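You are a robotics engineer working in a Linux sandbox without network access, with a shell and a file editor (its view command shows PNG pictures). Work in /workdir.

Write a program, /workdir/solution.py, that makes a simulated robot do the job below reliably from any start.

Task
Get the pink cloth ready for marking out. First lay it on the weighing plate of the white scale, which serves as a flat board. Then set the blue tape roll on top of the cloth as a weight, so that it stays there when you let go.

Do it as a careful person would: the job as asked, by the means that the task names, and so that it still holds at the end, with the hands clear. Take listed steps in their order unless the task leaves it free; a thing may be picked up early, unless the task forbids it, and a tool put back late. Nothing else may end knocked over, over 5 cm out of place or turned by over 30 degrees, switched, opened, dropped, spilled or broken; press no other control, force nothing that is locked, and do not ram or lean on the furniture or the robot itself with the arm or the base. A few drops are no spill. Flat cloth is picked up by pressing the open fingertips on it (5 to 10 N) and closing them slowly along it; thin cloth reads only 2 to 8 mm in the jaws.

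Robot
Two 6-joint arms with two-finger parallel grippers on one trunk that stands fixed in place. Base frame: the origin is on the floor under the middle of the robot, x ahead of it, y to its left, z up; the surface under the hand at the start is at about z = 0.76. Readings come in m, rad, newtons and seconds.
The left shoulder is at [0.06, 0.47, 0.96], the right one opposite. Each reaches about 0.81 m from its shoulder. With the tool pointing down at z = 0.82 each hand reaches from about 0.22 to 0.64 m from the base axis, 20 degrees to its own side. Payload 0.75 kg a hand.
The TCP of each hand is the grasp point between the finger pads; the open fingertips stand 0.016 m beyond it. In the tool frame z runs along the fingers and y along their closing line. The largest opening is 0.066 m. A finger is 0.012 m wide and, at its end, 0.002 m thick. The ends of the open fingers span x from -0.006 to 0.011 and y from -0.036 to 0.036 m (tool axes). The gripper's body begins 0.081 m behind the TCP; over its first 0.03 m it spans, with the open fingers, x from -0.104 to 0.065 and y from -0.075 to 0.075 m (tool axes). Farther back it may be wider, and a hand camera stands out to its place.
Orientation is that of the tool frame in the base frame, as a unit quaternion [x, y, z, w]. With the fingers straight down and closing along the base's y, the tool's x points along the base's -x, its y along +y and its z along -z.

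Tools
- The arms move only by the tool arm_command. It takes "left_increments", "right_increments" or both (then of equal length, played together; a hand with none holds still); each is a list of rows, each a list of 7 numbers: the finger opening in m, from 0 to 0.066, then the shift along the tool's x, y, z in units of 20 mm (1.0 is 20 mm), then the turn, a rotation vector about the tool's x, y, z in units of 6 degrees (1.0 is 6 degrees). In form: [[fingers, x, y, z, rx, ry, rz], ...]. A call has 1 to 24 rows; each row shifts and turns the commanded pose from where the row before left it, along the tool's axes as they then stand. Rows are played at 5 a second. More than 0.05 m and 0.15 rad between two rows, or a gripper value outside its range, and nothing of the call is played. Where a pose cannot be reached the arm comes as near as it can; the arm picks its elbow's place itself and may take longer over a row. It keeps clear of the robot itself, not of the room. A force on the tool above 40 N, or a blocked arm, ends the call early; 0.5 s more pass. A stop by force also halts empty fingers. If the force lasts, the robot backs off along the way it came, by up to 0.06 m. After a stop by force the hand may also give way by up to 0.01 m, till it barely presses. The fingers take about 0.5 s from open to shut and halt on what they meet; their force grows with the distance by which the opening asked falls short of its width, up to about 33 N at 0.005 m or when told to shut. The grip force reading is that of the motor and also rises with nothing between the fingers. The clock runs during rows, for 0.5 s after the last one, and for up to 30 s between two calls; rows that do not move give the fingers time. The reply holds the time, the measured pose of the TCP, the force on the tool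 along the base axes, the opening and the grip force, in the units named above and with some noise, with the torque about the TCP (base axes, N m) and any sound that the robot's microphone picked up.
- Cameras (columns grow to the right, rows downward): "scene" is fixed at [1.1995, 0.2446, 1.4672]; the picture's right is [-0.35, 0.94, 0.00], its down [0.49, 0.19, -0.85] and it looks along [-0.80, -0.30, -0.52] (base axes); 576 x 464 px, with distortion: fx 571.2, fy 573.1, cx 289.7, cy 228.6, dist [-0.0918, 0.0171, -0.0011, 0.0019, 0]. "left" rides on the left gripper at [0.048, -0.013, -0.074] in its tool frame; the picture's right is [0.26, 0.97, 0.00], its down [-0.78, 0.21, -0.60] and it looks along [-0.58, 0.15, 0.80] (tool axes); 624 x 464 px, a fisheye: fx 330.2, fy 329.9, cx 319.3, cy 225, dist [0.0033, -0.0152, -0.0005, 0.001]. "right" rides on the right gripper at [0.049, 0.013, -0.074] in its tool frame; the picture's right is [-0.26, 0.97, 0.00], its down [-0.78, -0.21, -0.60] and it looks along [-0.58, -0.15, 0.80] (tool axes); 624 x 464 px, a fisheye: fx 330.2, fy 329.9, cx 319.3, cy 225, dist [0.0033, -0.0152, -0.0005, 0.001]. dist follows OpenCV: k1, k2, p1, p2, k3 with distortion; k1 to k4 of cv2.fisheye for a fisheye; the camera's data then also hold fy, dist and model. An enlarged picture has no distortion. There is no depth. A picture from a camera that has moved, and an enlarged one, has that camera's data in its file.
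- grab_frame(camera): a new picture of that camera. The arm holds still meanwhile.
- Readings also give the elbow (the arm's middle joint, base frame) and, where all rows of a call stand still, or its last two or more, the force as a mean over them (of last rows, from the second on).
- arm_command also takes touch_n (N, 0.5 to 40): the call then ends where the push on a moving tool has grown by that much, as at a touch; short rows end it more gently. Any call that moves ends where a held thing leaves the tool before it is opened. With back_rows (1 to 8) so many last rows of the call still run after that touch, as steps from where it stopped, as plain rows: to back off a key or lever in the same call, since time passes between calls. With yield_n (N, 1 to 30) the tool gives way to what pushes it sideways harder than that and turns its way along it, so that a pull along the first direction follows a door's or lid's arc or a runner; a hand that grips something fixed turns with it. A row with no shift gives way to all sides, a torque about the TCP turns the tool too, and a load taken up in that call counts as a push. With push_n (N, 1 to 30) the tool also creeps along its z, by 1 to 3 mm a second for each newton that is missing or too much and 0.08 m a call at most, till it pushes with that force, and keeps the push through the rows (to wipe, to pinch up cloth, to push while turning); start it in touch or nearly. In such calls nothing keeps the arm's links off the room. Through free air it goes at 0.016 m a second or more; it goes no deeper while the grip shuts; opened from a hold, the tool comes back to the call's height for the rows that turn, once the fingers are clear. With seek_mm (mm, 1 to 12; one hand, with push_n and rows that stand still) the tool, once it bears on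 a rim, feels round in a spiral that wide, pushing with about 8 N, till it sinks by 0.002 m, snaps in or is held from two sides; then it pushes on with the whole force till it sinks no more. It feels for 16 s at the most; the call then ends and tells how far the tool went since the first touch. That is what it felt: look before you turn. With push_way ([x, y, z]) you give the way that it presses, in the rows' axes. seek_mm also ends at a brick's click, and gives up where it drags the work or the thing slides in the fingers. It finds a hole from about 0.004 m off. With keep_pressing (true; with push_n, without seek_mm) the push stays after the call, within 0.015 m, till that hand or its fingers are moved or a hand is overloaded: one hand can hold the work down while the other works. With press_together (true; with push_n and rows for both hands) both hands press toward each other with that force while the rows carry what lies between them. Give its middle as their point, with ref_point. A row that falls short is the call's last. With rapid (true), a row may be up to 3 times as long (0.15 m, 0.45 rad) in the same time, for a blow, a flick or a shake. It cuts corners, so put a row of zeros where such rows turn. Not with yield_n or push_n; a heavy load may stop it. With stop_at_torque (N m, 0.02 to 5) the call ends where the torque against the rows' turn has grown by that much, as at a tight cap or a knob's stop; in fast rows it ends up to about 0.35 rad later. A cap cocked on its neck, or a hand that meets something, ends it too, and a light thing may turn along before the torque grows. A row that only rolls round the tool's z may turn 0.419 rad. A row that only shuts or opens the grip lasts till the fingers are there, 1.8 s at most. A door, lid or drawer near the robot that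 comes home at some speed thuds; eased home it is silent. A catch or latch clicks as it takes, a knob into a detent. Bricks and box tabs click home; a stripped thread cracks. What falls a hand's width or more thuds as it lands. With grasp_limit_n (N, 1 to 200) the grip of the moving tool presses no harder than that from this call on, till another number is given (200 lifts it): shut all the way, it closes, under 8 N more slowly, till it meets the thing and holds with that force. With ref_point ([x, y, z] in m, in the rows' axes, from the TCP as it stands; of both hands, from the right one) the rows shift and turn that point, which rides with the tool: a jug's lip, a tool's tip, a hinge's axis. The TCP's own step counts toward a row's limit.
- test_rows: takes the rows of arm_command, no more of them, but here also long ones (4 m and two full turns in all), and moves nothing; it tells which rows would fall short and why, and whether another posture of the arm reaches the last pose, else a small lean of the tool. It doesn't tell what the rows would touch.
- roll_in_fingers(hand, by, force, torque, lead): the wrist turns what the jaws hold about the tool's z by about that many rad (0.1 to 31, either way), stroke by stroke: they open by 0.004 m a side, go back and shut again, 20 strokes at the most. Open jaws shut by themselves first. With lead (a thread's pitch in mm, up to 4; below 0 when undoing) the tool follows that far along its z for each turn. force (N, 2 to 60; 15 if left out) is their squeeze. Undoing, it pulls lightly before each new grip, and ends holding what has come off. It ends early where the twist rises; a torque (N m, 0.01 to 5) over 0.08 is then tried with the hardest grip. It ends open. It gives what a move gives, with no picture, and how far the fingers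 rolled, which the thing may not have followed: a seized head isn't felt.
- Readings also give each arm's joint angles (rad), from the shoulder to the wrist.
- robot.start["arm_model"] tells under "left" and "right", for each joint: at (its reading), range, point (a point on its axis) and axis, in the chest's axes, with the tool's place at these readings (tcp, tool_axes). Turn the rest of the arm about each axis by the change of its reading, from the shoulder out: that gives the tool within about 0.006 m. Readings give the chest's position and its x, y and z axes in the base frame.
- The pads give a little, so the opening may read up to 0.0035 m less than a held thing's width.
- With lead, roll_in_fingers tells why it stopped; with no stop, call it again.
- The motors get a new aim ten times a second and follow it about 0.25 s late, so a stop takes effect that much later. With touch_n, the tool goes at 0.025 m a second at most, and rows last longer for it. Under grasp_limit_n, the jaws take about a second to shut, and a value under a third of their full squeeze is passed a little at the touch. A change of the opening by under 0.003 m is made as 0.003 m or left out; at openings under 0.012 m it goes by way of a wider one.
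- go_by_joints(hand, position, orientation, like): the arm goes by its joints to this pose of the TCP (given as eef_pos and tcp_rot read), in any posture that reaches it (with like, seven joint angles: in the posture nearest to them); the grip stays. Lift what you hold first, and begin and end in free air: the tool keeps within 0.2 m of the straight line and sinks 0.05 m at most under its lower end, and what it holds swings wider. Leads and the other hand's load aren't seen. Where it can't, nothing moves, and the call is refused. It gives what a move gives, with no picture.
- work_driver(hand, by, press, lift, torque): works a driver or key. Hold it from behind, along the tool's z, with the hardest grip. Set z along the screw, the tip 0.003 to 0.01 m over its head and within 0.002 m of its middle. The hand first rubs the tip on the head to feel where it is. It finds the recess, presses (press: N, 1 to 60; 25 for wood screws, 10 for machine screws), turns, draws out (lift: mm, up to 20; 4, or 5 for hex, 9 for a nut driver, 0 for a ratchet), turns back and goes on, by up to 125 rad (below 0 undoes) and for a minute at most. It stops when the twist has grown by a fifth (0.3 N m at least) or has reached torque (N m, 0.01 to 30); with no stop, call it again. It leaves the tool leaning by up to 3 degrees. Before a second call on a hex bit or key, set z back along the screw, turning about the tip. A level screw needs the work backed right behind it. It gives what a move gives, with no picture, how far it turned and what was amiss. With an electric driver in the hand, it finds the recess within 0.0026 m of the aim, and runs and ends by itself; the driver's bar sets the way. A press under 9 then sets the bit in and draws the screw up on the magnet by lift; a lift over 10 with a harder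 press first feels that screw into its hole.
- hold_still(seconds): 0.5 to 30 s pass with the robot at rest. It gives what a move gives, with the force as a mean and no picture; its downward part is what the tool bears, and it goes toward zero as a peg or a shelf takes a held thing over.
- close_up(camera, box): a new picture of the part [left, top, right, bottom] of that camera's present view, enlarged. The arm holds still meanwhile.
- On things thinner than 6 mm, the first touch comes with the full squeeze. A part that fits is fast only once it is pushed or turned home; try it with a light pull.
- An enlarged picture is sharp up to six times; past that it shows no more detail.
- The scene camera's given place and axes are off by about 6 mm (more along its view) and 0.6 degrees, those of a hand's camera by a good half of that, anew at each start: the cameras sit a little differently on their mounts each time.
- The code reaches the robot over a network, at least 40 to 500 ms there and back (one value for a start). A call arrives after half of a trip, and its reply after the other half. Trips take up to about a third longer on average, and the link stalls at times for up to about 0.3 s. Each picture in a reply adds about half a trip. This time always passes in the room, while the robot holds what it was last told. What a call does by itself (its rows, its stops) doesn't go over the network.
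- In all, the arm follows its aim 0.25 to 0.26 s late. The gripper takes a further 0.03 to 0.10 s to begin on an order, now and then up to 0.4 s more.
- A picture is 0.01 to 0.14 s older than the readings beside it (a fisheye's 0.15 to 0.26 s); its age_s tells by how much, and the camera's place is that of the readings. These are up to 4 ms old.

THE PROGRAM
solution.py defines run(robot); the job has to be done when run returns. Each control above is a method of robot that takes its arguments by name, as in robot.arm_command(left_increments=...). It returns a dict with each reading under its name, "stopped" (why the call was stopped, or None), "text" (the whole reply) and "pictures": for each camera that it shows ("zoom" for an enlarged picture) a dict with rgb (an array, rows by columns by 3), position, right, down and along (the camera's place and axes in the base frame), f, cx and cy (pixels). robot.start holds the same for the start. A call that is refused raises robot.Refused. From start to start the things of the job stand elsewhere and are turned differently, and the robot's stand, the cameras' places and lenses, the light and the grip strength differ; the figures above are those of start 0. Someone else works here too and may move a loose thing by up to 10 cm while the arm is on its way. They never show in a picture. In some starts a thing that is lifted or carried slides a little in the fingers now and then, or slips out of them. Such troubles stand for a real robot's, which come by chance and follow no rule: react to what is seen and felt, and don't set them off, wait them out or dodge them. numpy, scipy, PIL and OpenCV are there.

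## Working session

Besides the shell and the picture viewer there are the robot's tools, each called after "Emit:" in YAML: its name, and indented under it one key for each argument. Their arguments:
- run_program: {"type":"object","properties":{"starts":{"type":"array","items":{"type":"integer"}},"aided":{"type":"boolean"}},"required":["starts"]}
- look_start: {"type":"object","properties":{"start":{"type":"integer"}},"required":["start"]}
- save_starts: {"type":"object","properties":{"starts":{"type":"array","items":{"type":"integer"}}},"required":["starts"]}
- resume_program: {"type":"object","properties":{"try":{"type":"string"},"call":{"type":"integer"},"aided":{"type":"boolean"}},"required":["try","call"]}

Start 0 reads:
clock: 0.0
left_eef_pos: [0.2864, 0.0484, 1.0851]
left_tcp_rot: [0.0, 1.0, 0.006, -0.003]
left_wrist_force: [-0.1, -1.0, 0.5]
left_torque: [0.01, 0.06, -0.03]
left_grip_width: 0.066
left_finger_force: 0.0
left_joint angles: [1.079, 0.494, 0.0, 0.777, 0.0, 1.885, 1.077]
left_elbow: [0.1521, 0.2983, 1.196]
right_eef_pos: [0.4356, -0.3149, 1.0359]
right_tcp_rot: [-0.001, 1.0, -0.002, -0.005]
right_wrist_force: [-0.5, 0.0, 0.4]
right_torque: [0.0, -0.04, -0.01]
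right_grip_width: 0.066
right_finger_force: 0.0
right_joint angles: [0.391, 0.168, 0.0, 1.438, 0.0, 1.546, 0.389]
right_elbow: [0.161, -0.4281, 1.2462]
chest position: [-0.0, 0.0001, 0.9599]
chest axes: [[1.0, 0.0, 0.0], [0.0, 1.0, 0.0], [0.0, 0.0, 1.0]]
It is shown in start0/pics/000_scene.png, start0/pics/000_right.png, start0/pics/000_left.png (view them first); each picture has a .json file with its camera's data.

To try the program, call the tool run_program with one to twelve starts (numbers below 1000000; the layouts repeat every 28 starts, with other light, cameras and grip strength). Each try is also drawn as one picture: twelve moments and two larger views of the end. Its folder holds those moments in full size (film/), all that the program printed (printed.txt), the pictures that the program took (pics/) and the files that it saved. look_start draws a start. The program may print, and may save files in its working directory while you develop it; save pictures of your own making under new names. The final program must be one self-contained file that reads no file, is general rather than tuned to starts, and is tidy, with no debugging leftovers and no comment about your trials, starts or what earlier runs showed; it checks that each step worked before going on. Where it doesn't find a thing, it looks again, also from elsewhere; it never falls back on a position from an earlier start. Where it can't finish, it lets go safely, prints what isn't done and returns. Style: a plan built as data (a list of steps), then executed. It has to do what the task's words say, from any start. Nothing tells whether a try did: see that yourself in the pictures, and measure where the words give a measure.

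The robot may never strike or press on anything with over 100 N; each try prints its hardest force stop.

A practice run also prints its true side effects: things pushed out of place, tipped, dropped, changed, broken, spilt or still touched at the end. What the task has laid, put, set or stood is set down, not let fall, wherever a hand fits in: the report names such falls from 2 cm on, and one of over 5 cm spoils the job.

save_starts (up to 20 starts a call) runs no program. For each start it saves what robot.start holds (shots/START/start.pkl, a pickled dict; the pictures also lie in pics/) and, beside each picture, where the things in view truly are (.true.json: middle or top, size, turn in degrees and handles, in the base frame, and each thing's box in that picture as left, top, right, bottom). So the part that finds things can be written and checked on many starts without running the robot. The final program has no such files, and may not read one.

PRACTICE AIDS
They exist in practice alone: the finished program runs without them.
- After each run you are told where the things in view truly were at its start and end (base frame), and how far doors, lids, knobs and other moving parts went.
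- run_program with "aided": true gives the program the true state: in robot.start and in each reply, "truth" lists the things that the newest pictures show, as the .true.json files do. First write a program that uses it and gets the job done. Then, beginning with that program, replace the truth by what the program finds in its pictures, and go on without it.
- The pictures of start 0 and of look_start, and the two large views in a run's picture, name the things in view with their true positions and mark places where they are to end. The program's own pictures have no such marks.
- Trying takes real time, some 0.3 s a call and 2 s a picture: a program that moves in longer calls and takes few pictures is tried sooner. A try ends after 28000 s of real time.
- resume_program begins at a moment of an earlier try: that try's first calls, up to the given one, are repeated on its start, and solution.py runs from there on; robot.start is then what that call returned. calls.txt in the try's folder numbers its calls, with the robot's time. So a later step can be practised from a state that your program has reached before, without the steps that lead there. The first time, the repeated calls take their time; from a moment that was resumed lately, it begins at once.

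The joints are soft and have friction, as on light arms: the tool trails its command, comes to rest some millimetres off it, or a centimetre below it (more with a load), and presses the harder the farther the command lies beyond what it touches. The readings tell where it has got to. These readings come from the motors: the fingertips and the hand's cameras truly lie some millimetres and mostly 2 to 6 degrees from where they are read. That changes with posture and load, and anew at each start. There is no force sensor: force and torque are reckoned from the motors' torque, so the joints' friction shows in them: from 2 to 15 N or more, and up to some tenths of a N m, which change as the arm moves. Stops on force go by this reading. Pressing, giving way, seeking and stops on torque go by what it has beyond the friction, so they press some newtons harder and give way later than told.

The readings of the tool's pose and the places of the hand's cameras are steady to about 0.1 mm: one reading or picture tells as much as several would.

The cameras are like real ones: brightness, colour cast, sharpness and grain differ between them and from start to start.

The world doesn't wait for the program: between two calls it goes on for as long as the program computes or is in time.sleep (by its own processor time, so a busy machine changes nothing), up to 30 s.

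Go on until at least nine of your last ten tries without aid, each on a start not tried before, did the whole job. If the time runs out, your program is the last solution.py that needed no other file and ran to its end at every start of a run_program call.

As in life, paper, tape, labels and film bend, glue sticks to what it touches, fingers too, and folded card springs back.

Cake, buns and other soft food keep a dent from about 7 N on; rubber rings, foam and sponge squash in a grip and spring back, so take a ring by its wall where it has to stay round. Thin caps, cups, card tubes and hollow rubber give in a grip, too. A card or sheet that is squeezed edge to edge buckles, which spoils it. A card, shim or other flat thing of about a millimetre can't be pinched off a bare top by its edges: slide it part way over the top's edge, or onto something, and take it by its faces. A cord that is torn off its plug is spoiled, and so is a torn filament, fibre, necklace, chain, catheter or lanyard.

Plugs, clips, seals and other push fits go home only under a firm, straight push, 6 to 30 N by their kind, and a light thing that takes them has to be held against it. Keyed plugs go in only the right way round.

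```bash
cd /workdir; ls -laR . | head -50; for f in start0/pics/*.json; do echo $f; cat $f; echo; done; nproc; free -g; python3 -c "import cv2, scipy, numpy, sys; print(cv2.__version__, scipy.__version__, numpy.__version__, sys.version)"
```

```text
.:
total 16
drwxr-xr-x  4 agent agent 4096 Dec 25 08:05 .
drwxr-xr-x 22 root  root  4096 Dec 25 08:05 ..
drwxr-xr-x  2 agent agent 4096 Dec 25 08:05 pics
drwxr-xr-x  3 agent agent 4096 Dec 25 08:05 start0

./pics:
total 8
drwxr-xr-x 2 agent agent 4096 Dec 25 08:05 .
drwxr-xr-x 4 agent agent 4096 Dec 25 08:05 ..

./start0:
total 12
drwxr-xr-x 3 agent agent 4096 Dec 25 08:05 .
drwxr-xr-x 4 agent agent 4096 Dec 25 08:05 ..
drwxr-xr-x 2 agent agent 4096 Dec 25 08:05 pics

./start0/pics:
total 1128
drwxr-xr-x 2 agent agent   4096 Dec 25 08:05 .
drwxr-xr-x 3 agent agent   4096 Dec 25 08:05 ..
-rw-r--r-- 1 agent agent    274 Jan  1  1970 000_left.json
-rw-r--r-- 1 agent agent 361537 Jan  1  1970 000_left.png
-rw-r--r-- 1 agent agent    275 Jan  1  1970 000_right.json
-rw-r--r-- 1 agent agent 437662 Jan  1  1970 000_right.png
-rw-r--r-- 1 agent agent    277 Jan  1  1970 000_scene.json
-rw-r--r-- 1 agent agent 331770 Jan  1  1970 000_scene.png
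start0/pics/000_left.json
{"position": [0.2381, 0.0344, 1.1582], "right": [-0.2561, 0.9665, 0.0136], "down": [0.7797, 0.1982, 0.5939], "along": [0.5714, 0.1627, -0.8044], "f": 330.2, "cx": 319.3, "cy": 225.0, "fy": 329.9, "dist": [0.0033, -0.0152, -0.0005, 0.001], "model": "fisheye", "age_s": 0.227}
start0/pics/000_right.json
{"position": [0.3884, -0.3013, 1.1097], "right": [0.2546, 0.967, -0.0069], "down": [0.7823, -0.2018, 0.5893], "along": [0.5684, -0.1554, -0.8079], "f": 330.2, "cx": 319.3, "cy": 225.0, "fy": 329.9, "dist": [0.0033, -0.0152, -0.0005, 0.001], "model": "fisheye", "age_s": 0.17}
start0/pics/000_scene.json
{"position": [1.1995, 0.2446, 1.4672], "right": [-0.3529, 0.9356, 0.0], "down": [0.4909, 0.1852, -0.8513], "along": [-0.7965, -0.3005, -0.5247], "f": 571.2, "cx": 289.7, "cy": 228.6, "fy": 573.1, "dist": [-0.0918, 0.0171, -0.0011, 0.0019, 0], "model": "radial", "age_s": 0.075}
2
               total        used        free      shared  buff/cache   available
Mem:               3           0           3           0           0           3
Swap:              0           0           0
4.12.0 1.16.1 2.3.5 3.13.15 (main, Aug  5 2026, 12:25:43) [GCC 15.3.0]
```

View /workdir/start0/pics/000_scene.png

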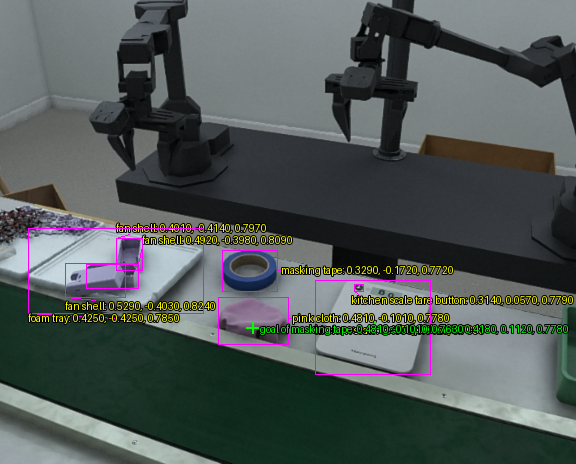

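View /workdir/start0/pics/000_right.png

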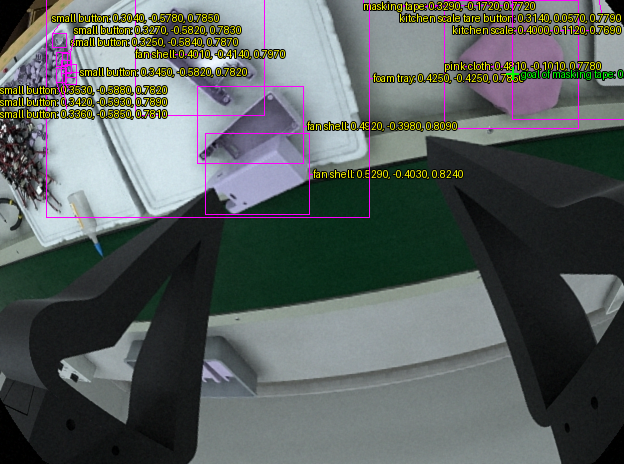

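View /workdir/start0/pics/000_left.png

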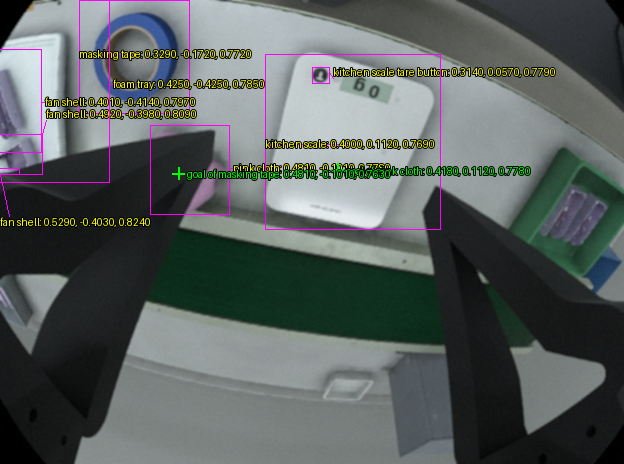

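Emit:
save_starts:
  starts: [0,1,2,3,4,5,6,7,8,9,10,11,12,13]

```text
shots/0: start.pkl, pics/000_scene.true.json, pics/000_right.true.json, pics/000_left.true.json
shots/1: start.pkl, pics/000_scene.true.json, pics/000_right.true.json, pics/000_left.true.json
shots/2: start.pkl, pics/000_scene.true.json, pics/000_right.true.json, pics/000_left.true.json
shots/3: start.pkl, pics/000_scene.true.json, pics/000_right.true.json, pics/000_left.true.json
shots/4: start.pkl, pics/000_scene.true.json, pics/000_right.true.json, pics/000_left.true.json
shots/5: start.pkl, pics/000_scene.true.json, pics/000_right.true.json, pics/000_left.true.json
shots/6: start.pkl, pics/000_scene.true.json, pics/000_right.true.json, pics/000_left.true.json
shots/7: start.pkl, pics/000_scene.true.json, pics/000_right.true.json, pics/000_left.true.json
shots/8: start.pkl, pics/000_scene.true.json, pics/000_right.true.json, pics/000_left.true.json
shots/9: start.pkl, pics/000_scene.true.json, pics/000_right.true.json, pics/000_left.true.json
shots/10: start.pkl, pics/000_scene.true.json, pics/000_right.true.json, pics/000_left.true.json
shots/11: start.pkl, pics/000_scene.true.json, pics/000_right.true.json, pics/000_left.true.json
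shots/12: start.pkl, pics/000_scene.true.json, pics/000_right.true.json, pics/000_left.true.json
shots/13: start.pkl, pics/000_scene.true.json, pics/000_right.true.json, pics/000_left.true.json
```

```bash
cd /workdir; ls -R shots/0; cat shots/0/pics/000_scene.true.json; echo; python3 -c "
import pickle
s=pickle.load(open('shots/0/start.pkl','rb'))
for k,v in s.items():
    if k=='pictures':
        for c,p in v.items():
            print(c,{kk:(vv.shape if kk=='rgb' else vv) for kk,vv in p.items()})
    else: print(k,repr(v))
"
```

```text
shots/0:
pics
start.pkl

shots/0/pics:
000_left.json
000_left.png
000_left.true.json
000_right.json
000_right.png
000_right.true.json
000_scene.json
000_scene.png
000_scene.true.json
{"time_s": 0.0, "things": [{"name": "pink cloth", "centre": [0.481, -0.101, 0.778], "corners": [[0.535, -0.098, 0.76], [0.473, -0.032, 0.761], [0.422, -0.125, 0.776], [0.472, -0.171, 0.764]], "top_z": 0.81, "own_corners": [[0.476, -0.095, 0.761], [0.501, -0.119, 0.761], [0.494, -0.095, 0.761], [0.465, -0.088, 0.761]], "lies_open": 0.31, "box": [218, 297, 288, 344]}, {"name": "kitchen scale pan", "top": [0.418, 0.112, 0.778], "size": [0.146, 0.14], "yaw": -90.0}, {"name": "masking tape", "centre": [0.329, -0.172, 0.772], "size": [0.112, 0.112, 0.025], "yaw": -19.0, "tilt": 0, "foot_top_z": [0.76, 0.785], "box": [222, 250, 277, 291]}, {"name": "fan shell", "centre": [0.529, -0.403, 0.824], "size": [0.105, 0.044, 0.027], "yaw": -71.0, "tilt": 166, "foot_top_z": [0.798, 0.851], "box": [65, 263, 125, 297]}, {"name": "fan shell", "centre": [0.492, -0.398, 0.809], "size": [0.105, 0.044, 0.027], "yaw": -67.0, "tilt": 7, "foot_top_z": [0.79, 0.827], "box": [86, 264, 138, 288]}, {"name": "fan shell", "centre": [0.401, -0.414, 0.797], "size": [0.105, 0.044, 0.027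], "yaw": 31.0, "tilt": 7, "foot_top_z": [0.777, 0.818], "box": [116, 238, 142, 270]}, {"name": "foam tray", "centre": [0.425, -0.425, 0.785], "size": [0.269, 0.246, 0.018], "yaw": -88.0, "tilt": 7, "foot_top_z": [0.76, 0.81], "box": [28, 228, 203, 313]}, {"name": "kitchen scale tare button", "centre": [0.314, 0.057, 0.779], "handles": [[0.314, 0.057, 0.781]], "moves": "slides", "axis": [0.0, 0.0, -1.0], "now": -0.0, "shut_open": [0.0, 0.002], "box": [354, 284, 363, 291]}, {"name": "kitchen scale", "centre": [0.4, 0.112, 0.769], "size": [0.17, 0.22, 0.018], "yaw": -90.0, "tilt": 0, "foot_top_z": [0.76, 0.778], "box": [315, 280, 430, 374]}, {"name": "small button", "centre": [0.345, -0.582, 0.782], "size": [0.011, 0.009, 0.005], "yaw": 15.0, "tilt": 148, "foot_top_z": [0.777, 0.788]}, {"name": "small button", "centre": [0.353, -0.588, 0.782], "size": [0.011, 0.009, 0.005], "yaw": 32.0, "tilt": 173, "foot_top_z": [0.779, 0.785]}, {"name": "small button", "centre": [0.325, -0.584, 0.787], "size": [0.011, 0.009, 0.005], "yaw": 100.0, "tilt": 36, "foot_top_z": [0.782, 0.792]}, {"name": "small button", "centre": [0.342, -0.593, 0.789], "size": [0.011, 0.009, 0.005], "yaw": -38.0, "tilt": 156, "foot_top_z": [0.784, 0.794]}, {"name": "small button", "centre": [0.327, -0.582, 0.783], "size": [0.011, 0.009, 0.005], "yaw": 53.0, "tilt": 36, "foot_top_z": [0.777, 0.789]}, {"name": "small button", "centre": [0.336, -0.585, 0.781], "size": [0.011, 0.009, 0.005], "yaw": -62.0, "tilt": 155, "foot_top_z": [0.776, 0.786]}, {"name": "small button", "centre": [0.304, -0.578, 0.785], "size": [0.011, 0.009, 0.005], "yaw": -121.0, "tilt": 17, "foot_top_z": [0.78, 0.789]}]}
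stopped None
text 'clock: 0.0\nleft_eef_pos: [0.2864, 0.0484, 1.0851]\nleft_tcp_rot: [0.0, 1.0, 0.006, -0.003]\nleft_wrist_force: [-0.1, -1.0, 0.5]\nleft_torque: [0.01, 0.06, -0.03]\nleft_grip_width: 0.066\nleft_finger_force: 0.0\nleft_joint angles: [1.079, 0.494, 0.0, 0.777, 0.0, 1.885, 1.077]\nleft_elbow: [0.1521, 0.2983, 1.196]\nright_eef_pos: [0.4356, -0.3149, 1.0359]\nright_tcp_rot: [-0.001, 1.0, -0.002, -0.005]\nright_wrist_force: [-0.5, 0.0, 0.4]\nright_torque: [0.0, -0.04, -0.01]\nright_grip_width: 0.066\nright_finger_force: 0.0\nright_joint angles: [0.391, 0.168, 0.0, 1.438, 0.0, 1.546, 0.389]\nright_elbow: [0.161, -0.4281, 1.2462]\nchest position: [-0.0, 0.0001, 0.9599]\nchest axes: [[1.0, 0.0, 0.0], [0.0, 1.0, 0.0], [0.0, 0.0, 1.0]]'
clock 0.0
left_eef_pos [0.2864, 0.0484, 1.0851]
left_tcp_rot [0.0, 1.0, 0.006, -0.003]
left_wrist_force [-0.1, -1.0, 0.5]
left_torque [0.01, 0.06, -0.03]
left_grip_width 0.066
left_finger_force 0.0
left_joint angles [1.079, 0.494, 0.0, 0.777, 0.0, 1.885, 1.077]
left_elbow [0.1521, 0.2983, 1.196]
right_eef_pos [0.4356, -0.3149, 1.0359]
right_tcp_rot [-0.001, 1.0, -0.002, -0.005]
right_wrist_force [-0.5, 0.0, 0.4]
right_torque [0.0, -0.04, -0.01]
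right_grip_width 0.066
right_finger_force 0.0
right_joint angles [0.391, 0.168, 0.0, 1.438, 0.0, 1.546, 0.389]
right_elbow [0.161, -0.4281, 1.2462]
chest position [-0.0, 0.0001, 0.9599]
chest axes [[1.0, 0.0, 0.0], [0.0, 1.0, 0.0], [0.0, 0.0, 1.0]]
scene {'position': array([1.1995, 0.2446, 1.4672]), 'right': array([-0.3529,  0.9356,  0.    ]), 'down': array([ 0.4909,  0.1852, -0.8513]), 'along': array([-0.7965, -0.3005, -0.5247]), 'f': 571.2, 'cx': 289.7, 'cy': 228.6, 'fy': 573.1, 'dist': array([-0.0918,  0.0171, -0.0011,  0.0019,  0.    ]), 'model': 'radial', 'age_s': 0.075, 'rgb': (464, 576, 3)}
right {'position': array([ 0.3884, -0.3013,  1.1097]), 'right': array([ 0.2546,  0.967 , -0.0069]), 'down': array([ 0.7823, -0.2018,  0.5893]), 'along': array([ 0.5684, -0.1554, -0.8079]), 'f': 330.2, 'cx': 319.3, 'cy': 225.0, 'fy': 329.9, 'dist': array([ 0.0033, -0.0152, -0.0005,  0.001 ]), 'model': 'fisheye', 'age_s': 0.17, 'rgb': (464, 624, 3)}
left {'position': array([0.2381, 0.0344, 1.1582]), 'right': array([-0.2561,  0.9665,  0.0136]), 'down': array([0.7797, 0.1982, 0.5939]), 'along': array([ 0.5714,  0.1627, -0.8044]), 'f': 330.2, 'cx': 319.3, 'cy': 225.0, 'fy': 329.9, 'dist': array([ 0.0033, -0.0152, -0.0005,  0.001 ]), 'model': 'fisheye', 'age_s': 0.227, 'rgb': (464, 624, 3)}
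arm_model {'left': {'at': [1.07809, 0.49393, 0.0, 0.77632, 0.0, 1.88548, 1.07704], 'range': [[-3.05433, 3.05433], [-1.81514, 1.22173], [0.0, 0.0], [0.03491, 3.10669], [-3.05433, 3.05433], [-1.8326, 2.19911], [-3.05433, 3.05433]], 'point': [[0.06, 0.47, -0.048], [0.06, 0.47, 0.0], [0.06, 0.47, 0.0], [0.1521, 0.2985, 0.2359], [0.2425, 0.1302, 0.2951], [0.2877, 0.046, 0.3247], [0.287, 0.0474, 0.22]], 'axis': [[0.0, 0.0, -1.0], [0.881, 0.4731, 0.0], [0.0, 0.0, 0.0], [0.881, 0.4731, 0.0], [-0.4519, 0.8416, -0.2959], [0.881, 0.4731, 0.0], [0.0067, -0.0126, 0.9999]], 'slides': [False, False, False, False, False, False, False], 'tcp': [0.2864, 0.0485, 0.125], 'tool_axes': [[-1.0, 0.0001, 0.0059], [0.0002, 0.9999, 0.0126], [-0.0059, 0.0126, -0.9999]]}, 'right': {'at': [0.3913, 0.1679, 0.0, 1.4378, 0.00052, 1.54723, 0.38956], 'range': [[-3.05433, 3.05433], [-1.81514, 1.22173], [0.0, 0.0], [0.03491, 3.10669], [-3.05433, 3.05433], [-1.8326, 2.19911], [-3.05433, 3.05433]], 'point': [[0.06, -0.47, -0.0481], [0.06, -0.47, 0.0], [0.06, -0.47, 0.0], [0.1606, -0.4285, 0.2858], [0.3454, -0.3523, 0.2789], [0.4378, -0.3141, 0.2754], [0.4367, -0.3145, 0.1707]], 'axis': [[0.0, 0.0, 1.0], [-0.3814, 0.9244, 0.0], [0.0, 0.0, 0.0], [-0.3814, 0.9244, 0.0], [0.9238, 0.3812, -0.0348], [-0.3814, 0.9244, 0.0006], [-0.0105, -0.0037, -0.9999]], 'slides': [False, False, False, False, False, False, False], 'tcp': [0.4357, -0.3149, 0.0757], 'tool_axes': [[-1.0, -0.0009, 0.0097], [-0.001, 1.0, -0.0037], [-0.0097, -0.0037, -0.9999]]}}
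```

Emit:
save_starts:
  starts: [14,15,16,17,18,19,20,21,22,23,24,25,26,27]

```text
shots/14: start.pkl, pics/000_scene.true.json, pics/000_right.true.json, pics/000_left.true.json
shots/15: start.pkl, pics/000_scene.true.json, pics/000_right.true.json, pics/000_left.true.json
shots/16: start.pkl, pics/000_scene.true.json, pics/000_right.true.json, pics/000_left.true.json
shots/17: start.pkl, pics/000_scene.true.json, pics/000_right.true.json, pics/000_left.true.json
shots/18: start.pkl, pics/000_scene.true.json, pics/000_right.true.json, pics/000_left.true.json
shots/19: start.pkl, pics/000_scene.true.json, pics/000_right.true.json, pics/000_left.true.json
shots/20: start.pkl, pics/000_scene.true.json, pics/000_right.true.json, pics/000_left.true.json
shots/21: start.pkl, pics/000_scene.true.json, pics/000_right.true.json, pics/000_left.true.json
shots/22: start.pkl, pics/000_scene.true.json, pics/000_right.true.json, pics/000_left.true.json
shots/23: start.pkl, pics/000_scene.true.json, pics/000_right.true.json, pics/000_left.true.json
shots/24: start.pkl, pics/000_scene.true.json, pics/000_right.true.json, pics/000_left.true.json
shots/25: start.pkl, pics/000_scene.true.json, pics/000_right.true.json, pics/000_left.true.json
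shots/26: start.pkl, pics/000_scene.true.json, pics/000_right.true.json, pics/000_left.true.json
shots/27: start.pkl, pics/000_scene.true.json, pics/000_right.true.json, pics/000_left.true.json
```

```bash
cd /workdir; mkdir -p dev viz; cat > dev/montage.py <<'E'
import pickle,sys,cv2,numpy as np
def load(i): return pickle.load(open(f'/workdir/shots/{i}/start.pkl','rb'))
def montage(ims,cols):
    h=max(i.shape[0] for i in ims); w=max(i.shape[1] for i in ims)
    rows=(len(ims)+cols-1)//cols
    M=np.zeros((rows*h,cols*w,3),np.uint8)
    for k,i in enumerate(ims):
        M[k//cols*h:k//cols*h+i.shape[0],k%cols*w:k%cols*w+i.shape[1]]=i
    return M
if __name__=='__main__':
    cam=sys.argv[1]; ids=list(map(int,sys.argv[3:]))
    ims=[]
    for i in ids:
        im=load(i)['pictures'][cam]['rgb'][:,:,::-1].copy()
        cv2.putText(im,str(i),(5,25),0,0.8,(0,255,255),2); ims.append(im)
    cv2.imwrite(sys.argv[2],montage(ims,3))
E
python3 dev/montage.py scene viz/m0.png 0 1 2 3 4 5 6 7 8
```

```text
(no output)
```

View /workdir/viz/m0.png

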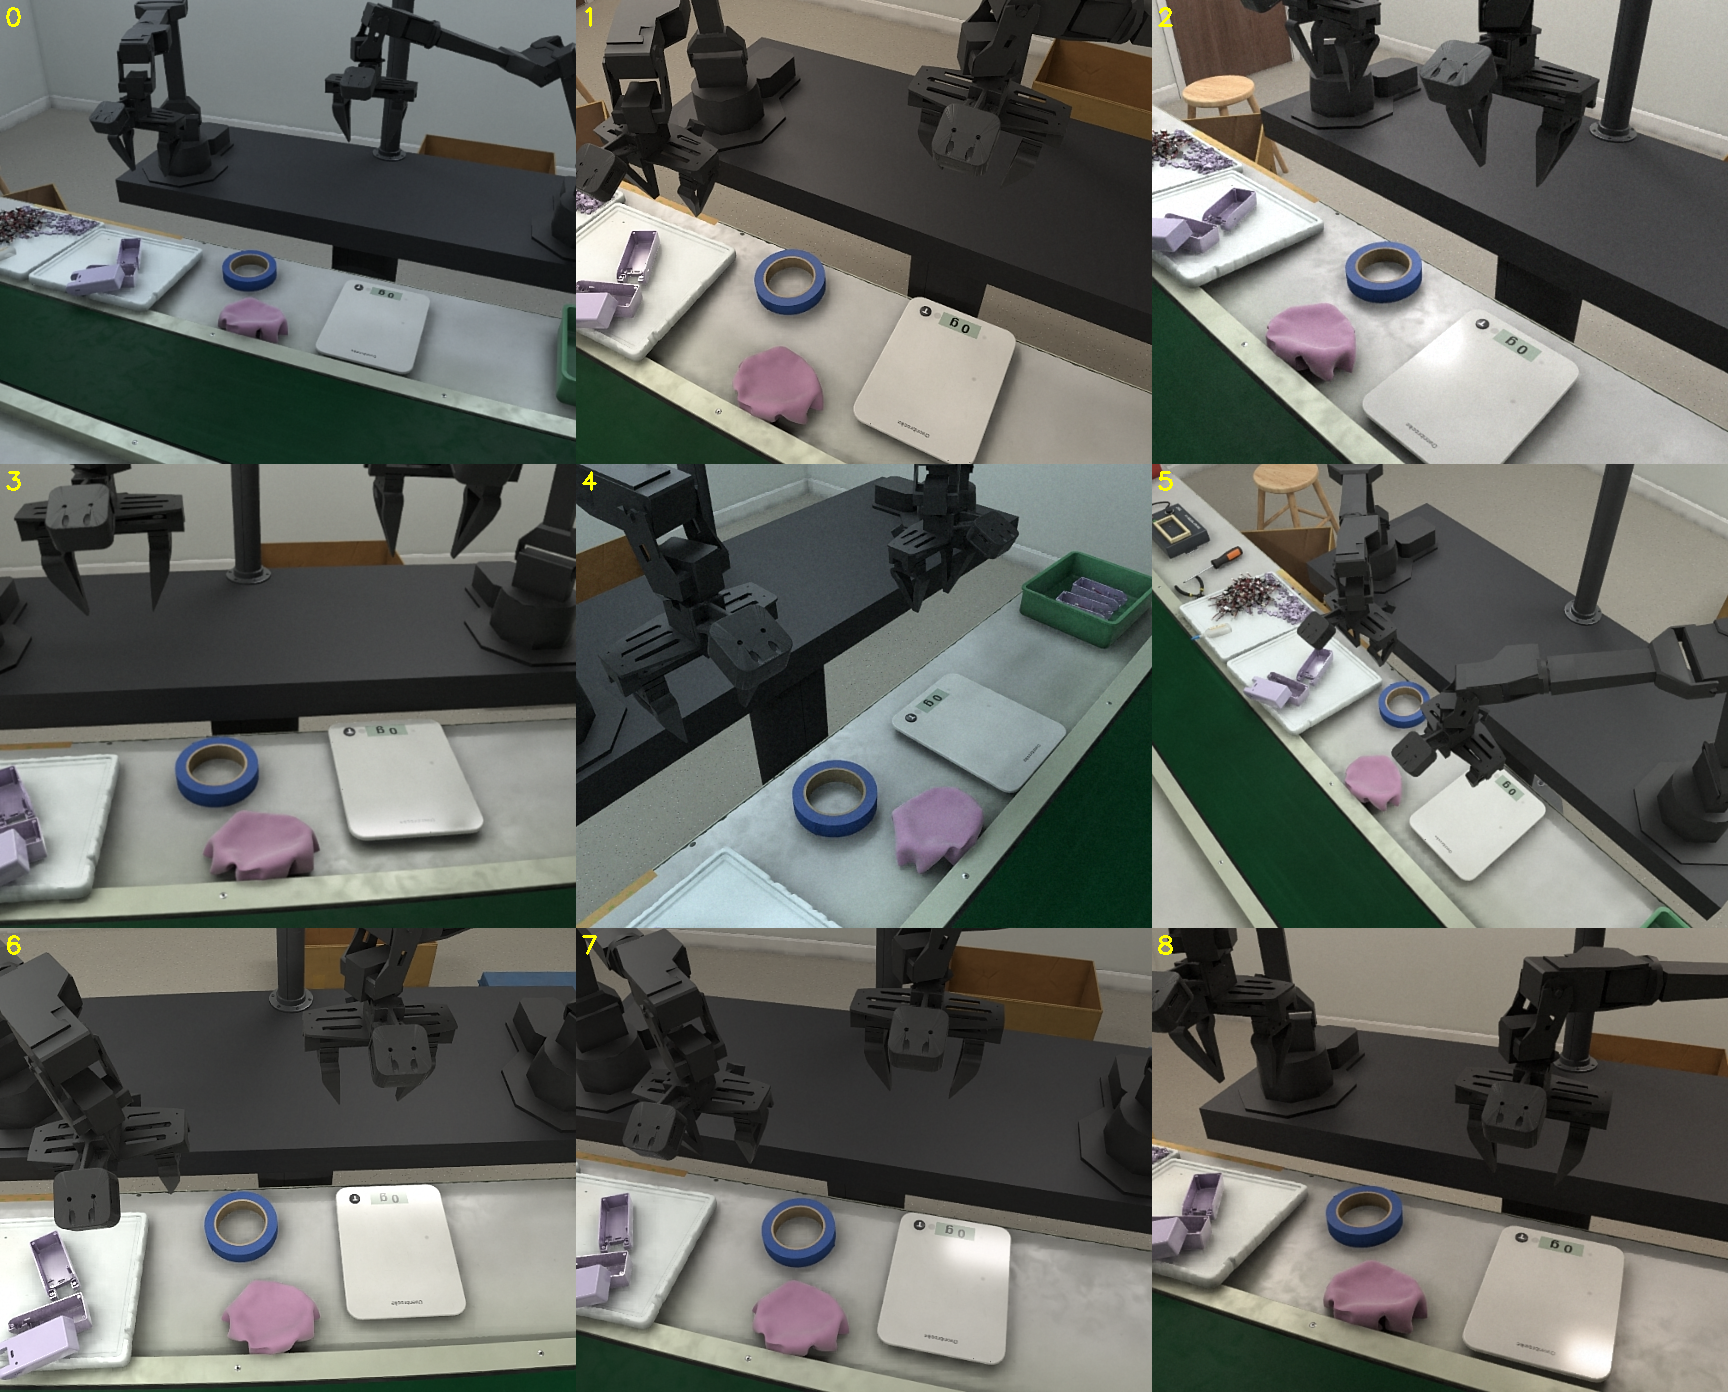

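```bash
cd /workdir; python3 -c "
import json,pickle
for i in range(28):
    T={}
    for c in ('scene','left','right'):
        for t in json.load(open(f'shots/{i}/pics/000_{c}.true.json'))['things']: T.setdefault(t['name'],t)
    s=pickle.load(open(f'shots/{i}/start.pkl','rb'))
    c=T['pink cloth'];p=T['kitchen scale pan'];t=T['masking tape'];k=T['kitchen scale']
    print(i,'cloth',c['centre'],c['top_z'],c['lies_open'],'pan',p['top'],p['size'],p['yaw'],'tape',t['centre'],t['size'],'sc',k['centre'],k['size'], 'tray',T.get('foam tray',{}).get('centre'))
for i in range(28):
    s=pickle.load(open(f'shots/{i}/start.pkl','rb'))
    p=s['pictures']
    print(i,s['left_eef_pos'],s['left_tcp_rot'],s['right_eef_pos'],s['right_tcp_rot'],s['chest position'],p['scene']['position'],p['scene']['f'],p['scene']['rgb'].shape,p['left']['f'],p['left']['model'],p['left']['rgb'].shape)
"; python3 dev/montage.py scene viz/m1.png 9 10 11 12 13 14 15 16 17;python3 dev/montage.py scene viz/m2.png 18 19 20 21 22 23 24 25 26 27
```

```text
0 cloth [0.481, -0.101, 0.778] 0.81 0.31 pan [0.418, 0.112, 0.778] [0.146, 0.14] -90.0 tape [0.329, -0.172, 0.772] [0.112, 0.112, 0.025] sc [0.4, 0.112, 0.769] [0.17, 0.22, 0.018] tray [0.425, -0.425, 0.785]
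1 cloth [0.481, -0.101, 0.778] 0.81 0.31 pan [0.378, 0.09, 0.778] [0.146, 0.14] -90.0 tape [0.313, -0.181, 0.772] [0.112, 0.112, 0.025] sc [0.36, 0.09, 0.769] [0.17, 0.22, 0.018] tray [0.425, -0.425, 0.785]
2 cloth [0.481, -0.051, 0.778] 0.81 0.31 pan [0.418, 0.151, 0.778] [0.146, 0.14] -90.0 tape [0.319, -0.084, 0.772] [0.112, 0.112, 0.025] sc [0.4, 0.151, 0.769] [0.17, 0.22, 0.018] tray [0.425, -0.375, 0.785]
3 cloth [0.431, -0.001, 0.778] 0.81 0.31 pan [0.331, 0.19, 0.778] [0.146, 0.14] -90.0 tape [0.288, -0.056, 0.772] [0.112, 0.112, 0.025] sc [0.313, 0.19, 0.769] [0.17, 0.22, 0.018] tray [0.375, -0.325, 0.785]
4 cloth [0.531, -0.201, 0.778] 0.81 0.31 pan [0.483, -0.01, 0.778] [0.146, 0.14] -90.0 tape [0.395, -0.249, 0.772] [0.112, 0.112, 0.025] sc [0.465, -0.01, 0.769] [0.17, 0.22, 0.018] tray [0.475, -0.525, 0.785]
5 cloth [0.431, -0.001, 0.778] 0.81 0.31 pan [0.345, 0.19, 0.778] [0.146, 0.14] -90.0 tape [0.257, -0.111, 0.772] [0.112, 0.112, 0.025] sc [0.327, 0.19, 0.769] [0.17, 0.22, 0.018] tray [0.375, -0.325, 0.785]
6 cloth [0.431, -0.051, 0.778] 0.81 0.31 pan [0.342, 0.14, 0.778] [0.146, 0.14] -90.0 tape [0.277, -0.095, 0.772] [0.112, 0.112, 0.025] sc [0.324, 0.14, 0.769] [0.17, 0.22, 0.018] tray [0.375, -0.375, 0.785]
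7 cloth [0.431, -0.001, 0.778] 0.81 0.31 pan [0.342, 0.19, 0.778] [0.146, 0.14] -90.0 tape [0.285, -0.044, 0.772] [0.112, 0.112, 0.025] sc [0.324, 0.19, 0.769] [0.17, 0.22, 0.018] tray [0.375, -0.325, 0.785]
8 cloth [0.431, -0.151, 0.778] 0.81 0.31 pan [0.368, 0.054, 0.778] [0.146, 0.14] -90.0 tape [0.282, -0.232, 0.772] [0.112, 0.112, 0.025] sc [0.35, 0.054, 0.769] [0.17, 0.22, 0.018] tray [0.375, -0.475, 0.785]
9 cloth [0.431, -0.051, 0.778] 0.81 0.31 pan [0.33, 0.14, 0.778] [0.146, 0.14] -90.0 tape [0.309, -0.162, 0.772] [0.112, 0.112, 0.025] sc [0.312, 0.14, 0.769] [0.17, 0.22, 0.018] tray [0.375, -0.375, 0.785]
10 cloth [0.431, -0.051, 0.778] 0.81 0.31 pan [0.329, 0.14, 0.778] [0.146, 0.14] -90.0 tape [0.286, -0.103, 0.772] [0.112, 0.112, 0.025] sc [0.311, 0.14, 0.769] [0.17, 0.22, 0.018] tray [0.375, -0.375, 0.785]
11 cloth [0.431, -0.201, 0.778] 0.81 0.31 pan [0.368, 0.019, 0.778] [0.146, 0.14] -90.0 tape [0.289, -0.17, 0.772] [0.112, 0.112, 0.025] sc [0.35, 0.019, 0.769] [0.17, 0.22, 0.018] tray [0.375, -0.525, 0.785]
12 cloth [0.481, -0.201, 0.778] 0.81 0.31 pan [0.392, -0.01, 0.778] [0.146, 0.14] -90.0 tape [0.316, -0.205, 0.772] [0.112, 0.112, 0.025] sc [0.374, -0.01, 0.769] [0.17, 0.22, 0.018] tray [0.425, -0.525, 0.785]
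13 cloth [0.481, -0.101, 0.778] 0.81 0.31 pan [0.418, 0.118, 0.778] [0.146, 0.14] -90.0 tape [0.32, -0.054, 0.772] [0.112, 0.112, 0.025] sc [0.4, 0.118, 0.769] [0.17, 0.22, 0.018] tray [0.425, -0.425, 0.785]
14 cloth [0.431, -0.101, 0.778] 0.81 0.31 pan [0.331, 0.09, 0.778] [0.146, 0.14] -90.0 tape [0.269, -0.098, 0.772] [0.112, 0.112, 0.025] sc [0.313, 0.09, 0.769] [0.17, 0.22, 0.018] tray [0.375, -0.425, 0.785]
15 cloth [0.481, -0.001, 0.778] 0.81 0.31 pan [0.39, 0.19, 0.778] [0.146, 0.14] -90.0 tape [0.311, 0.01, 0.772] [0.112, 0.112, 0.025] sc [0.372, 0.19, 0.769] [0.17, 0.22, 0.018] tray [0.425, -0.325, 0.785]
16 cloth [0.431, -0.101, 0.778] 0.81 0.31 pan [0.335, 0.09, 0.778] [0.146, 0.14] -90.0 tape [0.251, -0.184, 0.772] [0.112, 0.112, 0.025] sc [0.317, 0.09, 0.769] [0.17, 0.22, 0.018] tray [0.375, -0.425, 0.785]
17 cloth [0.431, -0.101, 0.778] 0.81 0.31 pan [0.368, 0.113, 0.778] [0.146, 0.14] -90.0 tape [0.293, -0.131, 0.772] [0.112, 0.112, 0.025] sc [0.35, 0.113, 0.769] [0.17, 0.22, 0.018] tray [0.375, -0.425, 0.785]
18 cloth [0.481, -0.101, 0.778] 0.81 0.31 pan [0.381, 0.09, 0.778] [0.146, 0.14] -90.0 tape [0.316, -0.112, 0.772] [0.112, 0.112, 0.025] sc [0.363, 0.09, 0.769] [0.17, 0.22, 0.018] tray [0.425, -0.425, 0.785]
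19 cloth [0.431, -0.051, 0.778] 0.81 0.31 pan [0.344, 0.14, 0.778] [0.146, 0.14] -90.0 tape [0.259, -0.114, 0.772] [0.112, 0.112, 0.025] sc [0.326, 0.14, 0.769] [0.17, 0.22, 0.018] tray [0.375, -0.375, 0.785]
20 cloth [0.431, -0.051, 0.778] 0.81 0.31 pan [0.344, 0.14, 0.778] [0.146, 0.14] -90.0 tape [0.256, -0.125, 0.772] [0.112, 0.112, 0.025] sc [0.326, 0.14, 0.769] [0.17, 0.22, 0.018] tray [0.375, -0.375, 0.785]
21 cloth [0.481, -0.001, 0.778] 0.81 0.31 pan [0.418, 0.206, 0.778] [0.146, 0.14] -90.0 tape [0.338, -0.046, 0.772] [0.112, 0.112, 0.025] sc [0.4, 0.206, 0.769] [0.17, 0.22, 0.018] tray [0.425, -0.325, 0.785]
22 cloth [0.431, -0.051, 0.778] 0.81 0.31 pan [0.332, 0.14, 0.778] [0.146, 0.14] -90.0 tape [0.262, -0.051, 0.772] [0.112, 0.112, 0.025] sc [0.314, 0.14, 0.769] [0.17, 0.22, 0.018] tray [0.375, -0.375, 0.785]
23 cloth [0.431, -0.101, 0.778] 0.81 0.31 pan [0.368, 0.105, 0.778] [0.146, 0.14] -90.0 tape [0.285, -0.055, 0.772] [0.112, 0.112, 0.025] sc [0.35, 0.105, 0.769] [0.17, 0.22, 0.018] tray [0.375, -0.425, 0.785]
24 cloth [0.431, -0.151, 0.778] 0.81 0.31 pan [0.347, 0.04, 0.778] [0.146, 0.14] -90.0 tape [0.296, -0.213, 0.772] [0.112, 0.112, 0.025] sc [0.329, 0.04, 0.769] [0.17, 0.22, 0.018] tray [0.375, -0.475, 0.785]
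25 cloth [0.481, -0.151, 0.778] 0.81 0.31 pan [0.418, 0.024, 0.778] [0.146, 0.14] -90.0 tape [0.326, -0.153, 0.772] [0.112, 0.112, 0.025] sc [0.4, 0.024, 0.769] [0.17, 0.22, 0.018] tray [0.425, -0.475, 0.785]
26 cloth [0.481, -0.001, 0.778] 0.81 0.31 pan [0.385, 0.19, 0.778] [0.146, 0.14] -90.0 tape [0.323, -0.009, 0.772] [0.112, 0.112, 0.025] sc [0.367, 0.19, 0.769] [0.17, 0.22, 0.018] tray [0.425, -0.325, 0.785]
27 cloth [0.481, -0.101, 0.778] 0.81 0.31 pan [0.395, 0.09, 0.778] [0.146, 0.14] -90.0 tape [0.318, -0.18, 0.772] [0.112, 0.112, 0.025] sc [0.377, 0.09, 0.769] [0.17, 0.22, 0.018] tray [0.425, -0.425, 0.785]
0 [0.2864, 0.0484, 1.0851] [0.0, 1.0, 0.006, -0.003] [0.4356, -0.3149, 1.0359] [-0.001, 1.0, -0.002, -0.005] [-0.0, 0.0001, 0.9599] [1.1995 0.2446 1.4672] 571.2 (464, 576, 3) 330.2 fisheye (464, 624, 3)
1 [0.2829, 0.0643, 1.0748] [0.001, 1.0, 0.005, -0.003] [0.3967, -0.2767, 0.9878] [-0.001, 1.0, -0.003, -0.005] [0.0001, -0.0001, 0.9599] [0.7282 0.1536 1.4547] 533.5 (464, 576, 3) 330.2 fisheye (464, 624, 3)
2 [0.3306, 0.1287, 1.0346] [0.0, 1.0, 0.005, -0.003] [0.3158, -0.1602, 1.0552] [-0.001, 1.0, -0.003, -0.004] [0.0001, 0.0001, 0.9601] [0.7605 0.4108 1.3124] 571.2 (464, 576, 3) 330.2 fisheye (464, 624, 3)
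3 [0.3007, 0.1875, 1.088] [0.001, 1.0, 0.003, -0.004] [0.3265, -0.1366, 1.0499] [-0.001, 1.0, -0.005, -0.004] [-0.0001, -0.0001, 0.9601] [ 0.8555 -0.0096  1.31  ] 571.2 (464, 576, 3) 330.2 fisheye (464, 624, 3)
4 [0.3535, 0.0036, 0.9569] [0.001, 1.0, 0.008, -0.004] [0.3865, -0.3919, 1.0123] [-0.001, 1.0, -0.002, -0.004] [-0.0001, -0.0, 0.9603] [ 0.7578 -0.589   1.3635] 571.2 (464, 576, 3) 330.2 fisheye (464, 624, 3)
5 [0.3758, 0.1845, 0.9858] [0.001, 1.0, 0.004, -0.004] [0.3392, -0.1002, 1.0049] [-0.001, 1.0, -0.005, -0.003] [-0.0001, -0.0001, 0.9601] [0.7295 0.5229 1.7639] 571.2 (464, 576, 3) 330.2 fisheye (464, 624, 3)
6 [0.2781, 0.0826, 1.0626] [0.001, 1.0, 0.006, -0.004] [0.3708, -0.1936, 1.0119] [-0.001, 1.0, -0.004, -0.003] [0.0, -0.0, 0.9601] [ 0.692  -0.0343  1.4842] 529.7 (464, 576, 3) 330.2 fisheye (464, 624, 3)
7 [0.2631, 0.1228, 1.0711] [0.0, 1.0, 0.005, -0.002] [0.3361, -0.1103, 0.9867] [0.0, 1.0, -0.005, -0.004] [0.0001, -0.0, 0.9599] [0.7328 0.155  1.4438] 536.5 (464, 576, 3) 330.2 fisheye (464, 624, 3)
8 [0.3537, 0.0112, 0.9569] [0.001, 1.0, 0.008, -0.004] [0.3987, -0.2941, 1.0468] [0.0, 1.0, -0.003, -0.004] [0.0001, 0.0001, 0.9599] [0.8466 0.0889 1.3065] 561.2 (464, 576, 3) 330.2 fisheye (464, 624, 3)
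9 [0.3367, 0.1124, 1.0462] [0.0, 1.0, 0.006, -0.003] [0.3261, -0.1383, 0.9987] [-0.001, 1.0, -0.003, -0.003] [-0.0001, 0.0, 0.9601] [ 0.579  -0.56    1.2971] 544.7 (464, 576, 3) 330.2 fisheye (464, 624, 3)
10 [0.2731, 0.0979, 1.073] [0.0, 1.0, 0.004, -0.003] [0.3061, -0.1771, 1.0655] [-0.001, 1.0, -0.002, -0.004] [0.0001, 0.0001, 0.9599] [0.762  0.188  1.3958] 562.7 (464, 576, 3) 330.2 fisheye (464, 624, 3)
11 [0.3536, 0.0152, 1.0007] [0.001, 1.0, 0.007, -0.005] [0.3927, -0.4244, 0.9841] [-0.001, 1.0, -0.001, -0.004] [0.0002, 0.0001, 0.96] [ 0.7349 -0.2484  1.4987] 564.6 (464, 576, 3) 330.2 fisheye (464, 624, 3)
12 [0.288, 0.0296, 1.0495] [0.001, 1.0, 0.006, -0.003] [0.3259, -0.263, 1.071] [0.001, 1.0, -0.003, -0.003] [0.0001, -0.0, 0.9599] [ 1.1852 -0.1299  1.5188] 571.2 (464, 576, 3) 330.2 fisheye (464, 624, 3)
13 [0.2716, 0.1026, 1.0766] [0.001, 1.0, 0.006, -0.004] [0.4179, -0.2721, 1.0027] [-0.001, 1.0, -0.004, -0.005] [0.0001, 0.0, 0.9601] [0.7437 0.0979 1.4886] 519.3 (464, 576, 3) 330.2 fisheye (464, 624, 3)
14 [0.3486, 0.0631, 1.0062] [0.001, 1.0, 0.006, -0.004] [0.3759, -0.2649, 1.0751] [-0.001, 1.0, -0.003, -0.005] [0.0, -0.0001, 0.96] [ 0.6308 -0.1822  1.5438] 546.9 (464, 576, 3) 330.2 fisheye (464, 624, 3)
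15 [0.3519, 0.2273, 1.0746] [0.001, 1.0, 0.004, -0.004] [0.3873, -0.1573, 0.9596] [-0.001, 1.0, -0.004, -0.004] [-0.0001, -0.0001, 0.9602] [0.6904 0.1268 1.5158] 519.3 (464, 576, 3) 330.2 fisheye (464, 624, 3)
16 [0.3467, 0.0706, 1.0035] [0.0, 1.0, 0.005, -0.004] [0.4565, -0.3839, 1.0024] [-0.001, 1.0, -0.003, -0.005] [0.0001, -0.0002, 0.9601] [-0.2265 -0.4198  1.5231] 571.2 (464, 576, 3) 330.2 fisheye (464, 624, 3)
17 [0.3422, 0.0933, 1.045] [0.0, 1.0, 0.005, -0.003] [0.3674, -0.1997, 1.0182] [-0.001, 1.0, -0.004, -0.004] [-0.0001, -0.0001, 0.9599] [1.0958 0.2816 1.5069] 571.2 (464, 576, 3) 330.2 fisheye (464, 624, 3)
18 [0.3474, 0.0711, 1.0078] [0.001, 1.0, 0.005, -0.003] [0.3729, -0.1895, 1.0177] [-0.002, 1.0, -0.004, -0.004] [0.0, 0.0001, 0.9599] [0.7095 0.1689 1.4868] 555.5 (464, 576, 3) 330.2 fisheye (464, 624, 3)
19 [0.2658, 0.1163, 1.0705] [0.001, 1.0, 0.006, -0.004] [0.3309, -0.1255, 1.0077] [-0.001, 1.0, -0.004, -0.003] [0.0, 0.0, 0.96] [ 0.589  -0.3065  1.4728] 534.3 (464, 576, 3) 330.2 fisheye (464, 624, 3)
20 [0.3388, 0.1023, 1.0208] [0.001, 1.0, 0.005, -0.004] [0.3285, -0.1331, 1.0326] [0.0, 1.0, -0.004, -0.003] [-0.0001, 0.0, 0.96] [-0.127  -0.4117  1.4091] 571.2 (464, 576, 3) 330.2 fisheye (464, 624, 3)
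21 [0.2643, 0.1208, 1.0777] [0.0, 1.0, 0.003, -0.003] [0.2774, -0.0836, 1.08] [-0.001, 1.0, -0.005, -0.003] [0.0, -0.0001, 0.96] [ 0.8444 -0.0913  1.3733] 571.2 (464, 576, 3) 330.2 fisheye (464, 624, 3)
22 [0.324, 0.1435, 1.0249] [0.001, 1.0, 0.004, -0.003] [0.336, -0.1111, 1.0422] [0.0, 1.0, -0.005, -0.004] [0.0001, -0.0001, 0.96] [0.8513 0.0517 1.3059] 562.6 (464, 576, 3) 330.2 fisheye (464, 624, 3)
23 [0.3267, 0.1362, 0.9978] [0.001, 1.0, 0.004, -0.004] [0.2616, -0.1259, 1.0826] [0.0, 1.0, -0.004, -0.002] [-0.0, -0.0001, 0.9599] [ 0.8007 -0.2285  1.3256] 550.6 (464, 576, 3) 330.2 fisheye (464, 624, 3)
24 [0.3522, 0.035, 1.0002] [0.001, 1.0, 0.006, -0.004] [0.3857, -0.2816, 0.9984] [-0.001, 1.0, -0.003, -0.004] [-0.0001, 0.0, 0.9601] [0.7315 0.0888 1.4488] 568.1 (464, 576, 3) 330.2 fisheye (464, 624, 3)
25 [0.3528, 0.0328, 0.9907] [0.001, 1.0, 0.006, -0.003] [0.3923, -0.3601, 0.9842] [-0.001, 1.0, -0.001, -0.003] [0.0001, -0.0002, 0.96] [ 0.7322 -0.4587  1.4173] 571.2 (464, 576, 3) 330.2 fisheye (464, 624, 3)
26 [0.3215, 0.1492, 1.0352] [0.001, 1.0, 0.006, -0.004] [0.341, -0.093, 0.9857] [0.0, 1.0, -0.005, -0.004] [-0.0001, 0.0001, 0.9603] [1.0513 0.1519 1.6751] 571.2 (464, 576, 3) 330.2 fisheye (464, 624, 3)
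27 [0.2752, 0.0906, 1.0807] [0.001, 1.0, 0.004, -0.003] [0.4467, -0.3307, 0.9923] [-0.001, 1.0, -0.001, -0.005] [0.0, 0.0001, 0.96] [0.9019 0.0236 1.3367] 560.3 (464, 576, 3) 330.2 fisheye (464, 624, 3)
```

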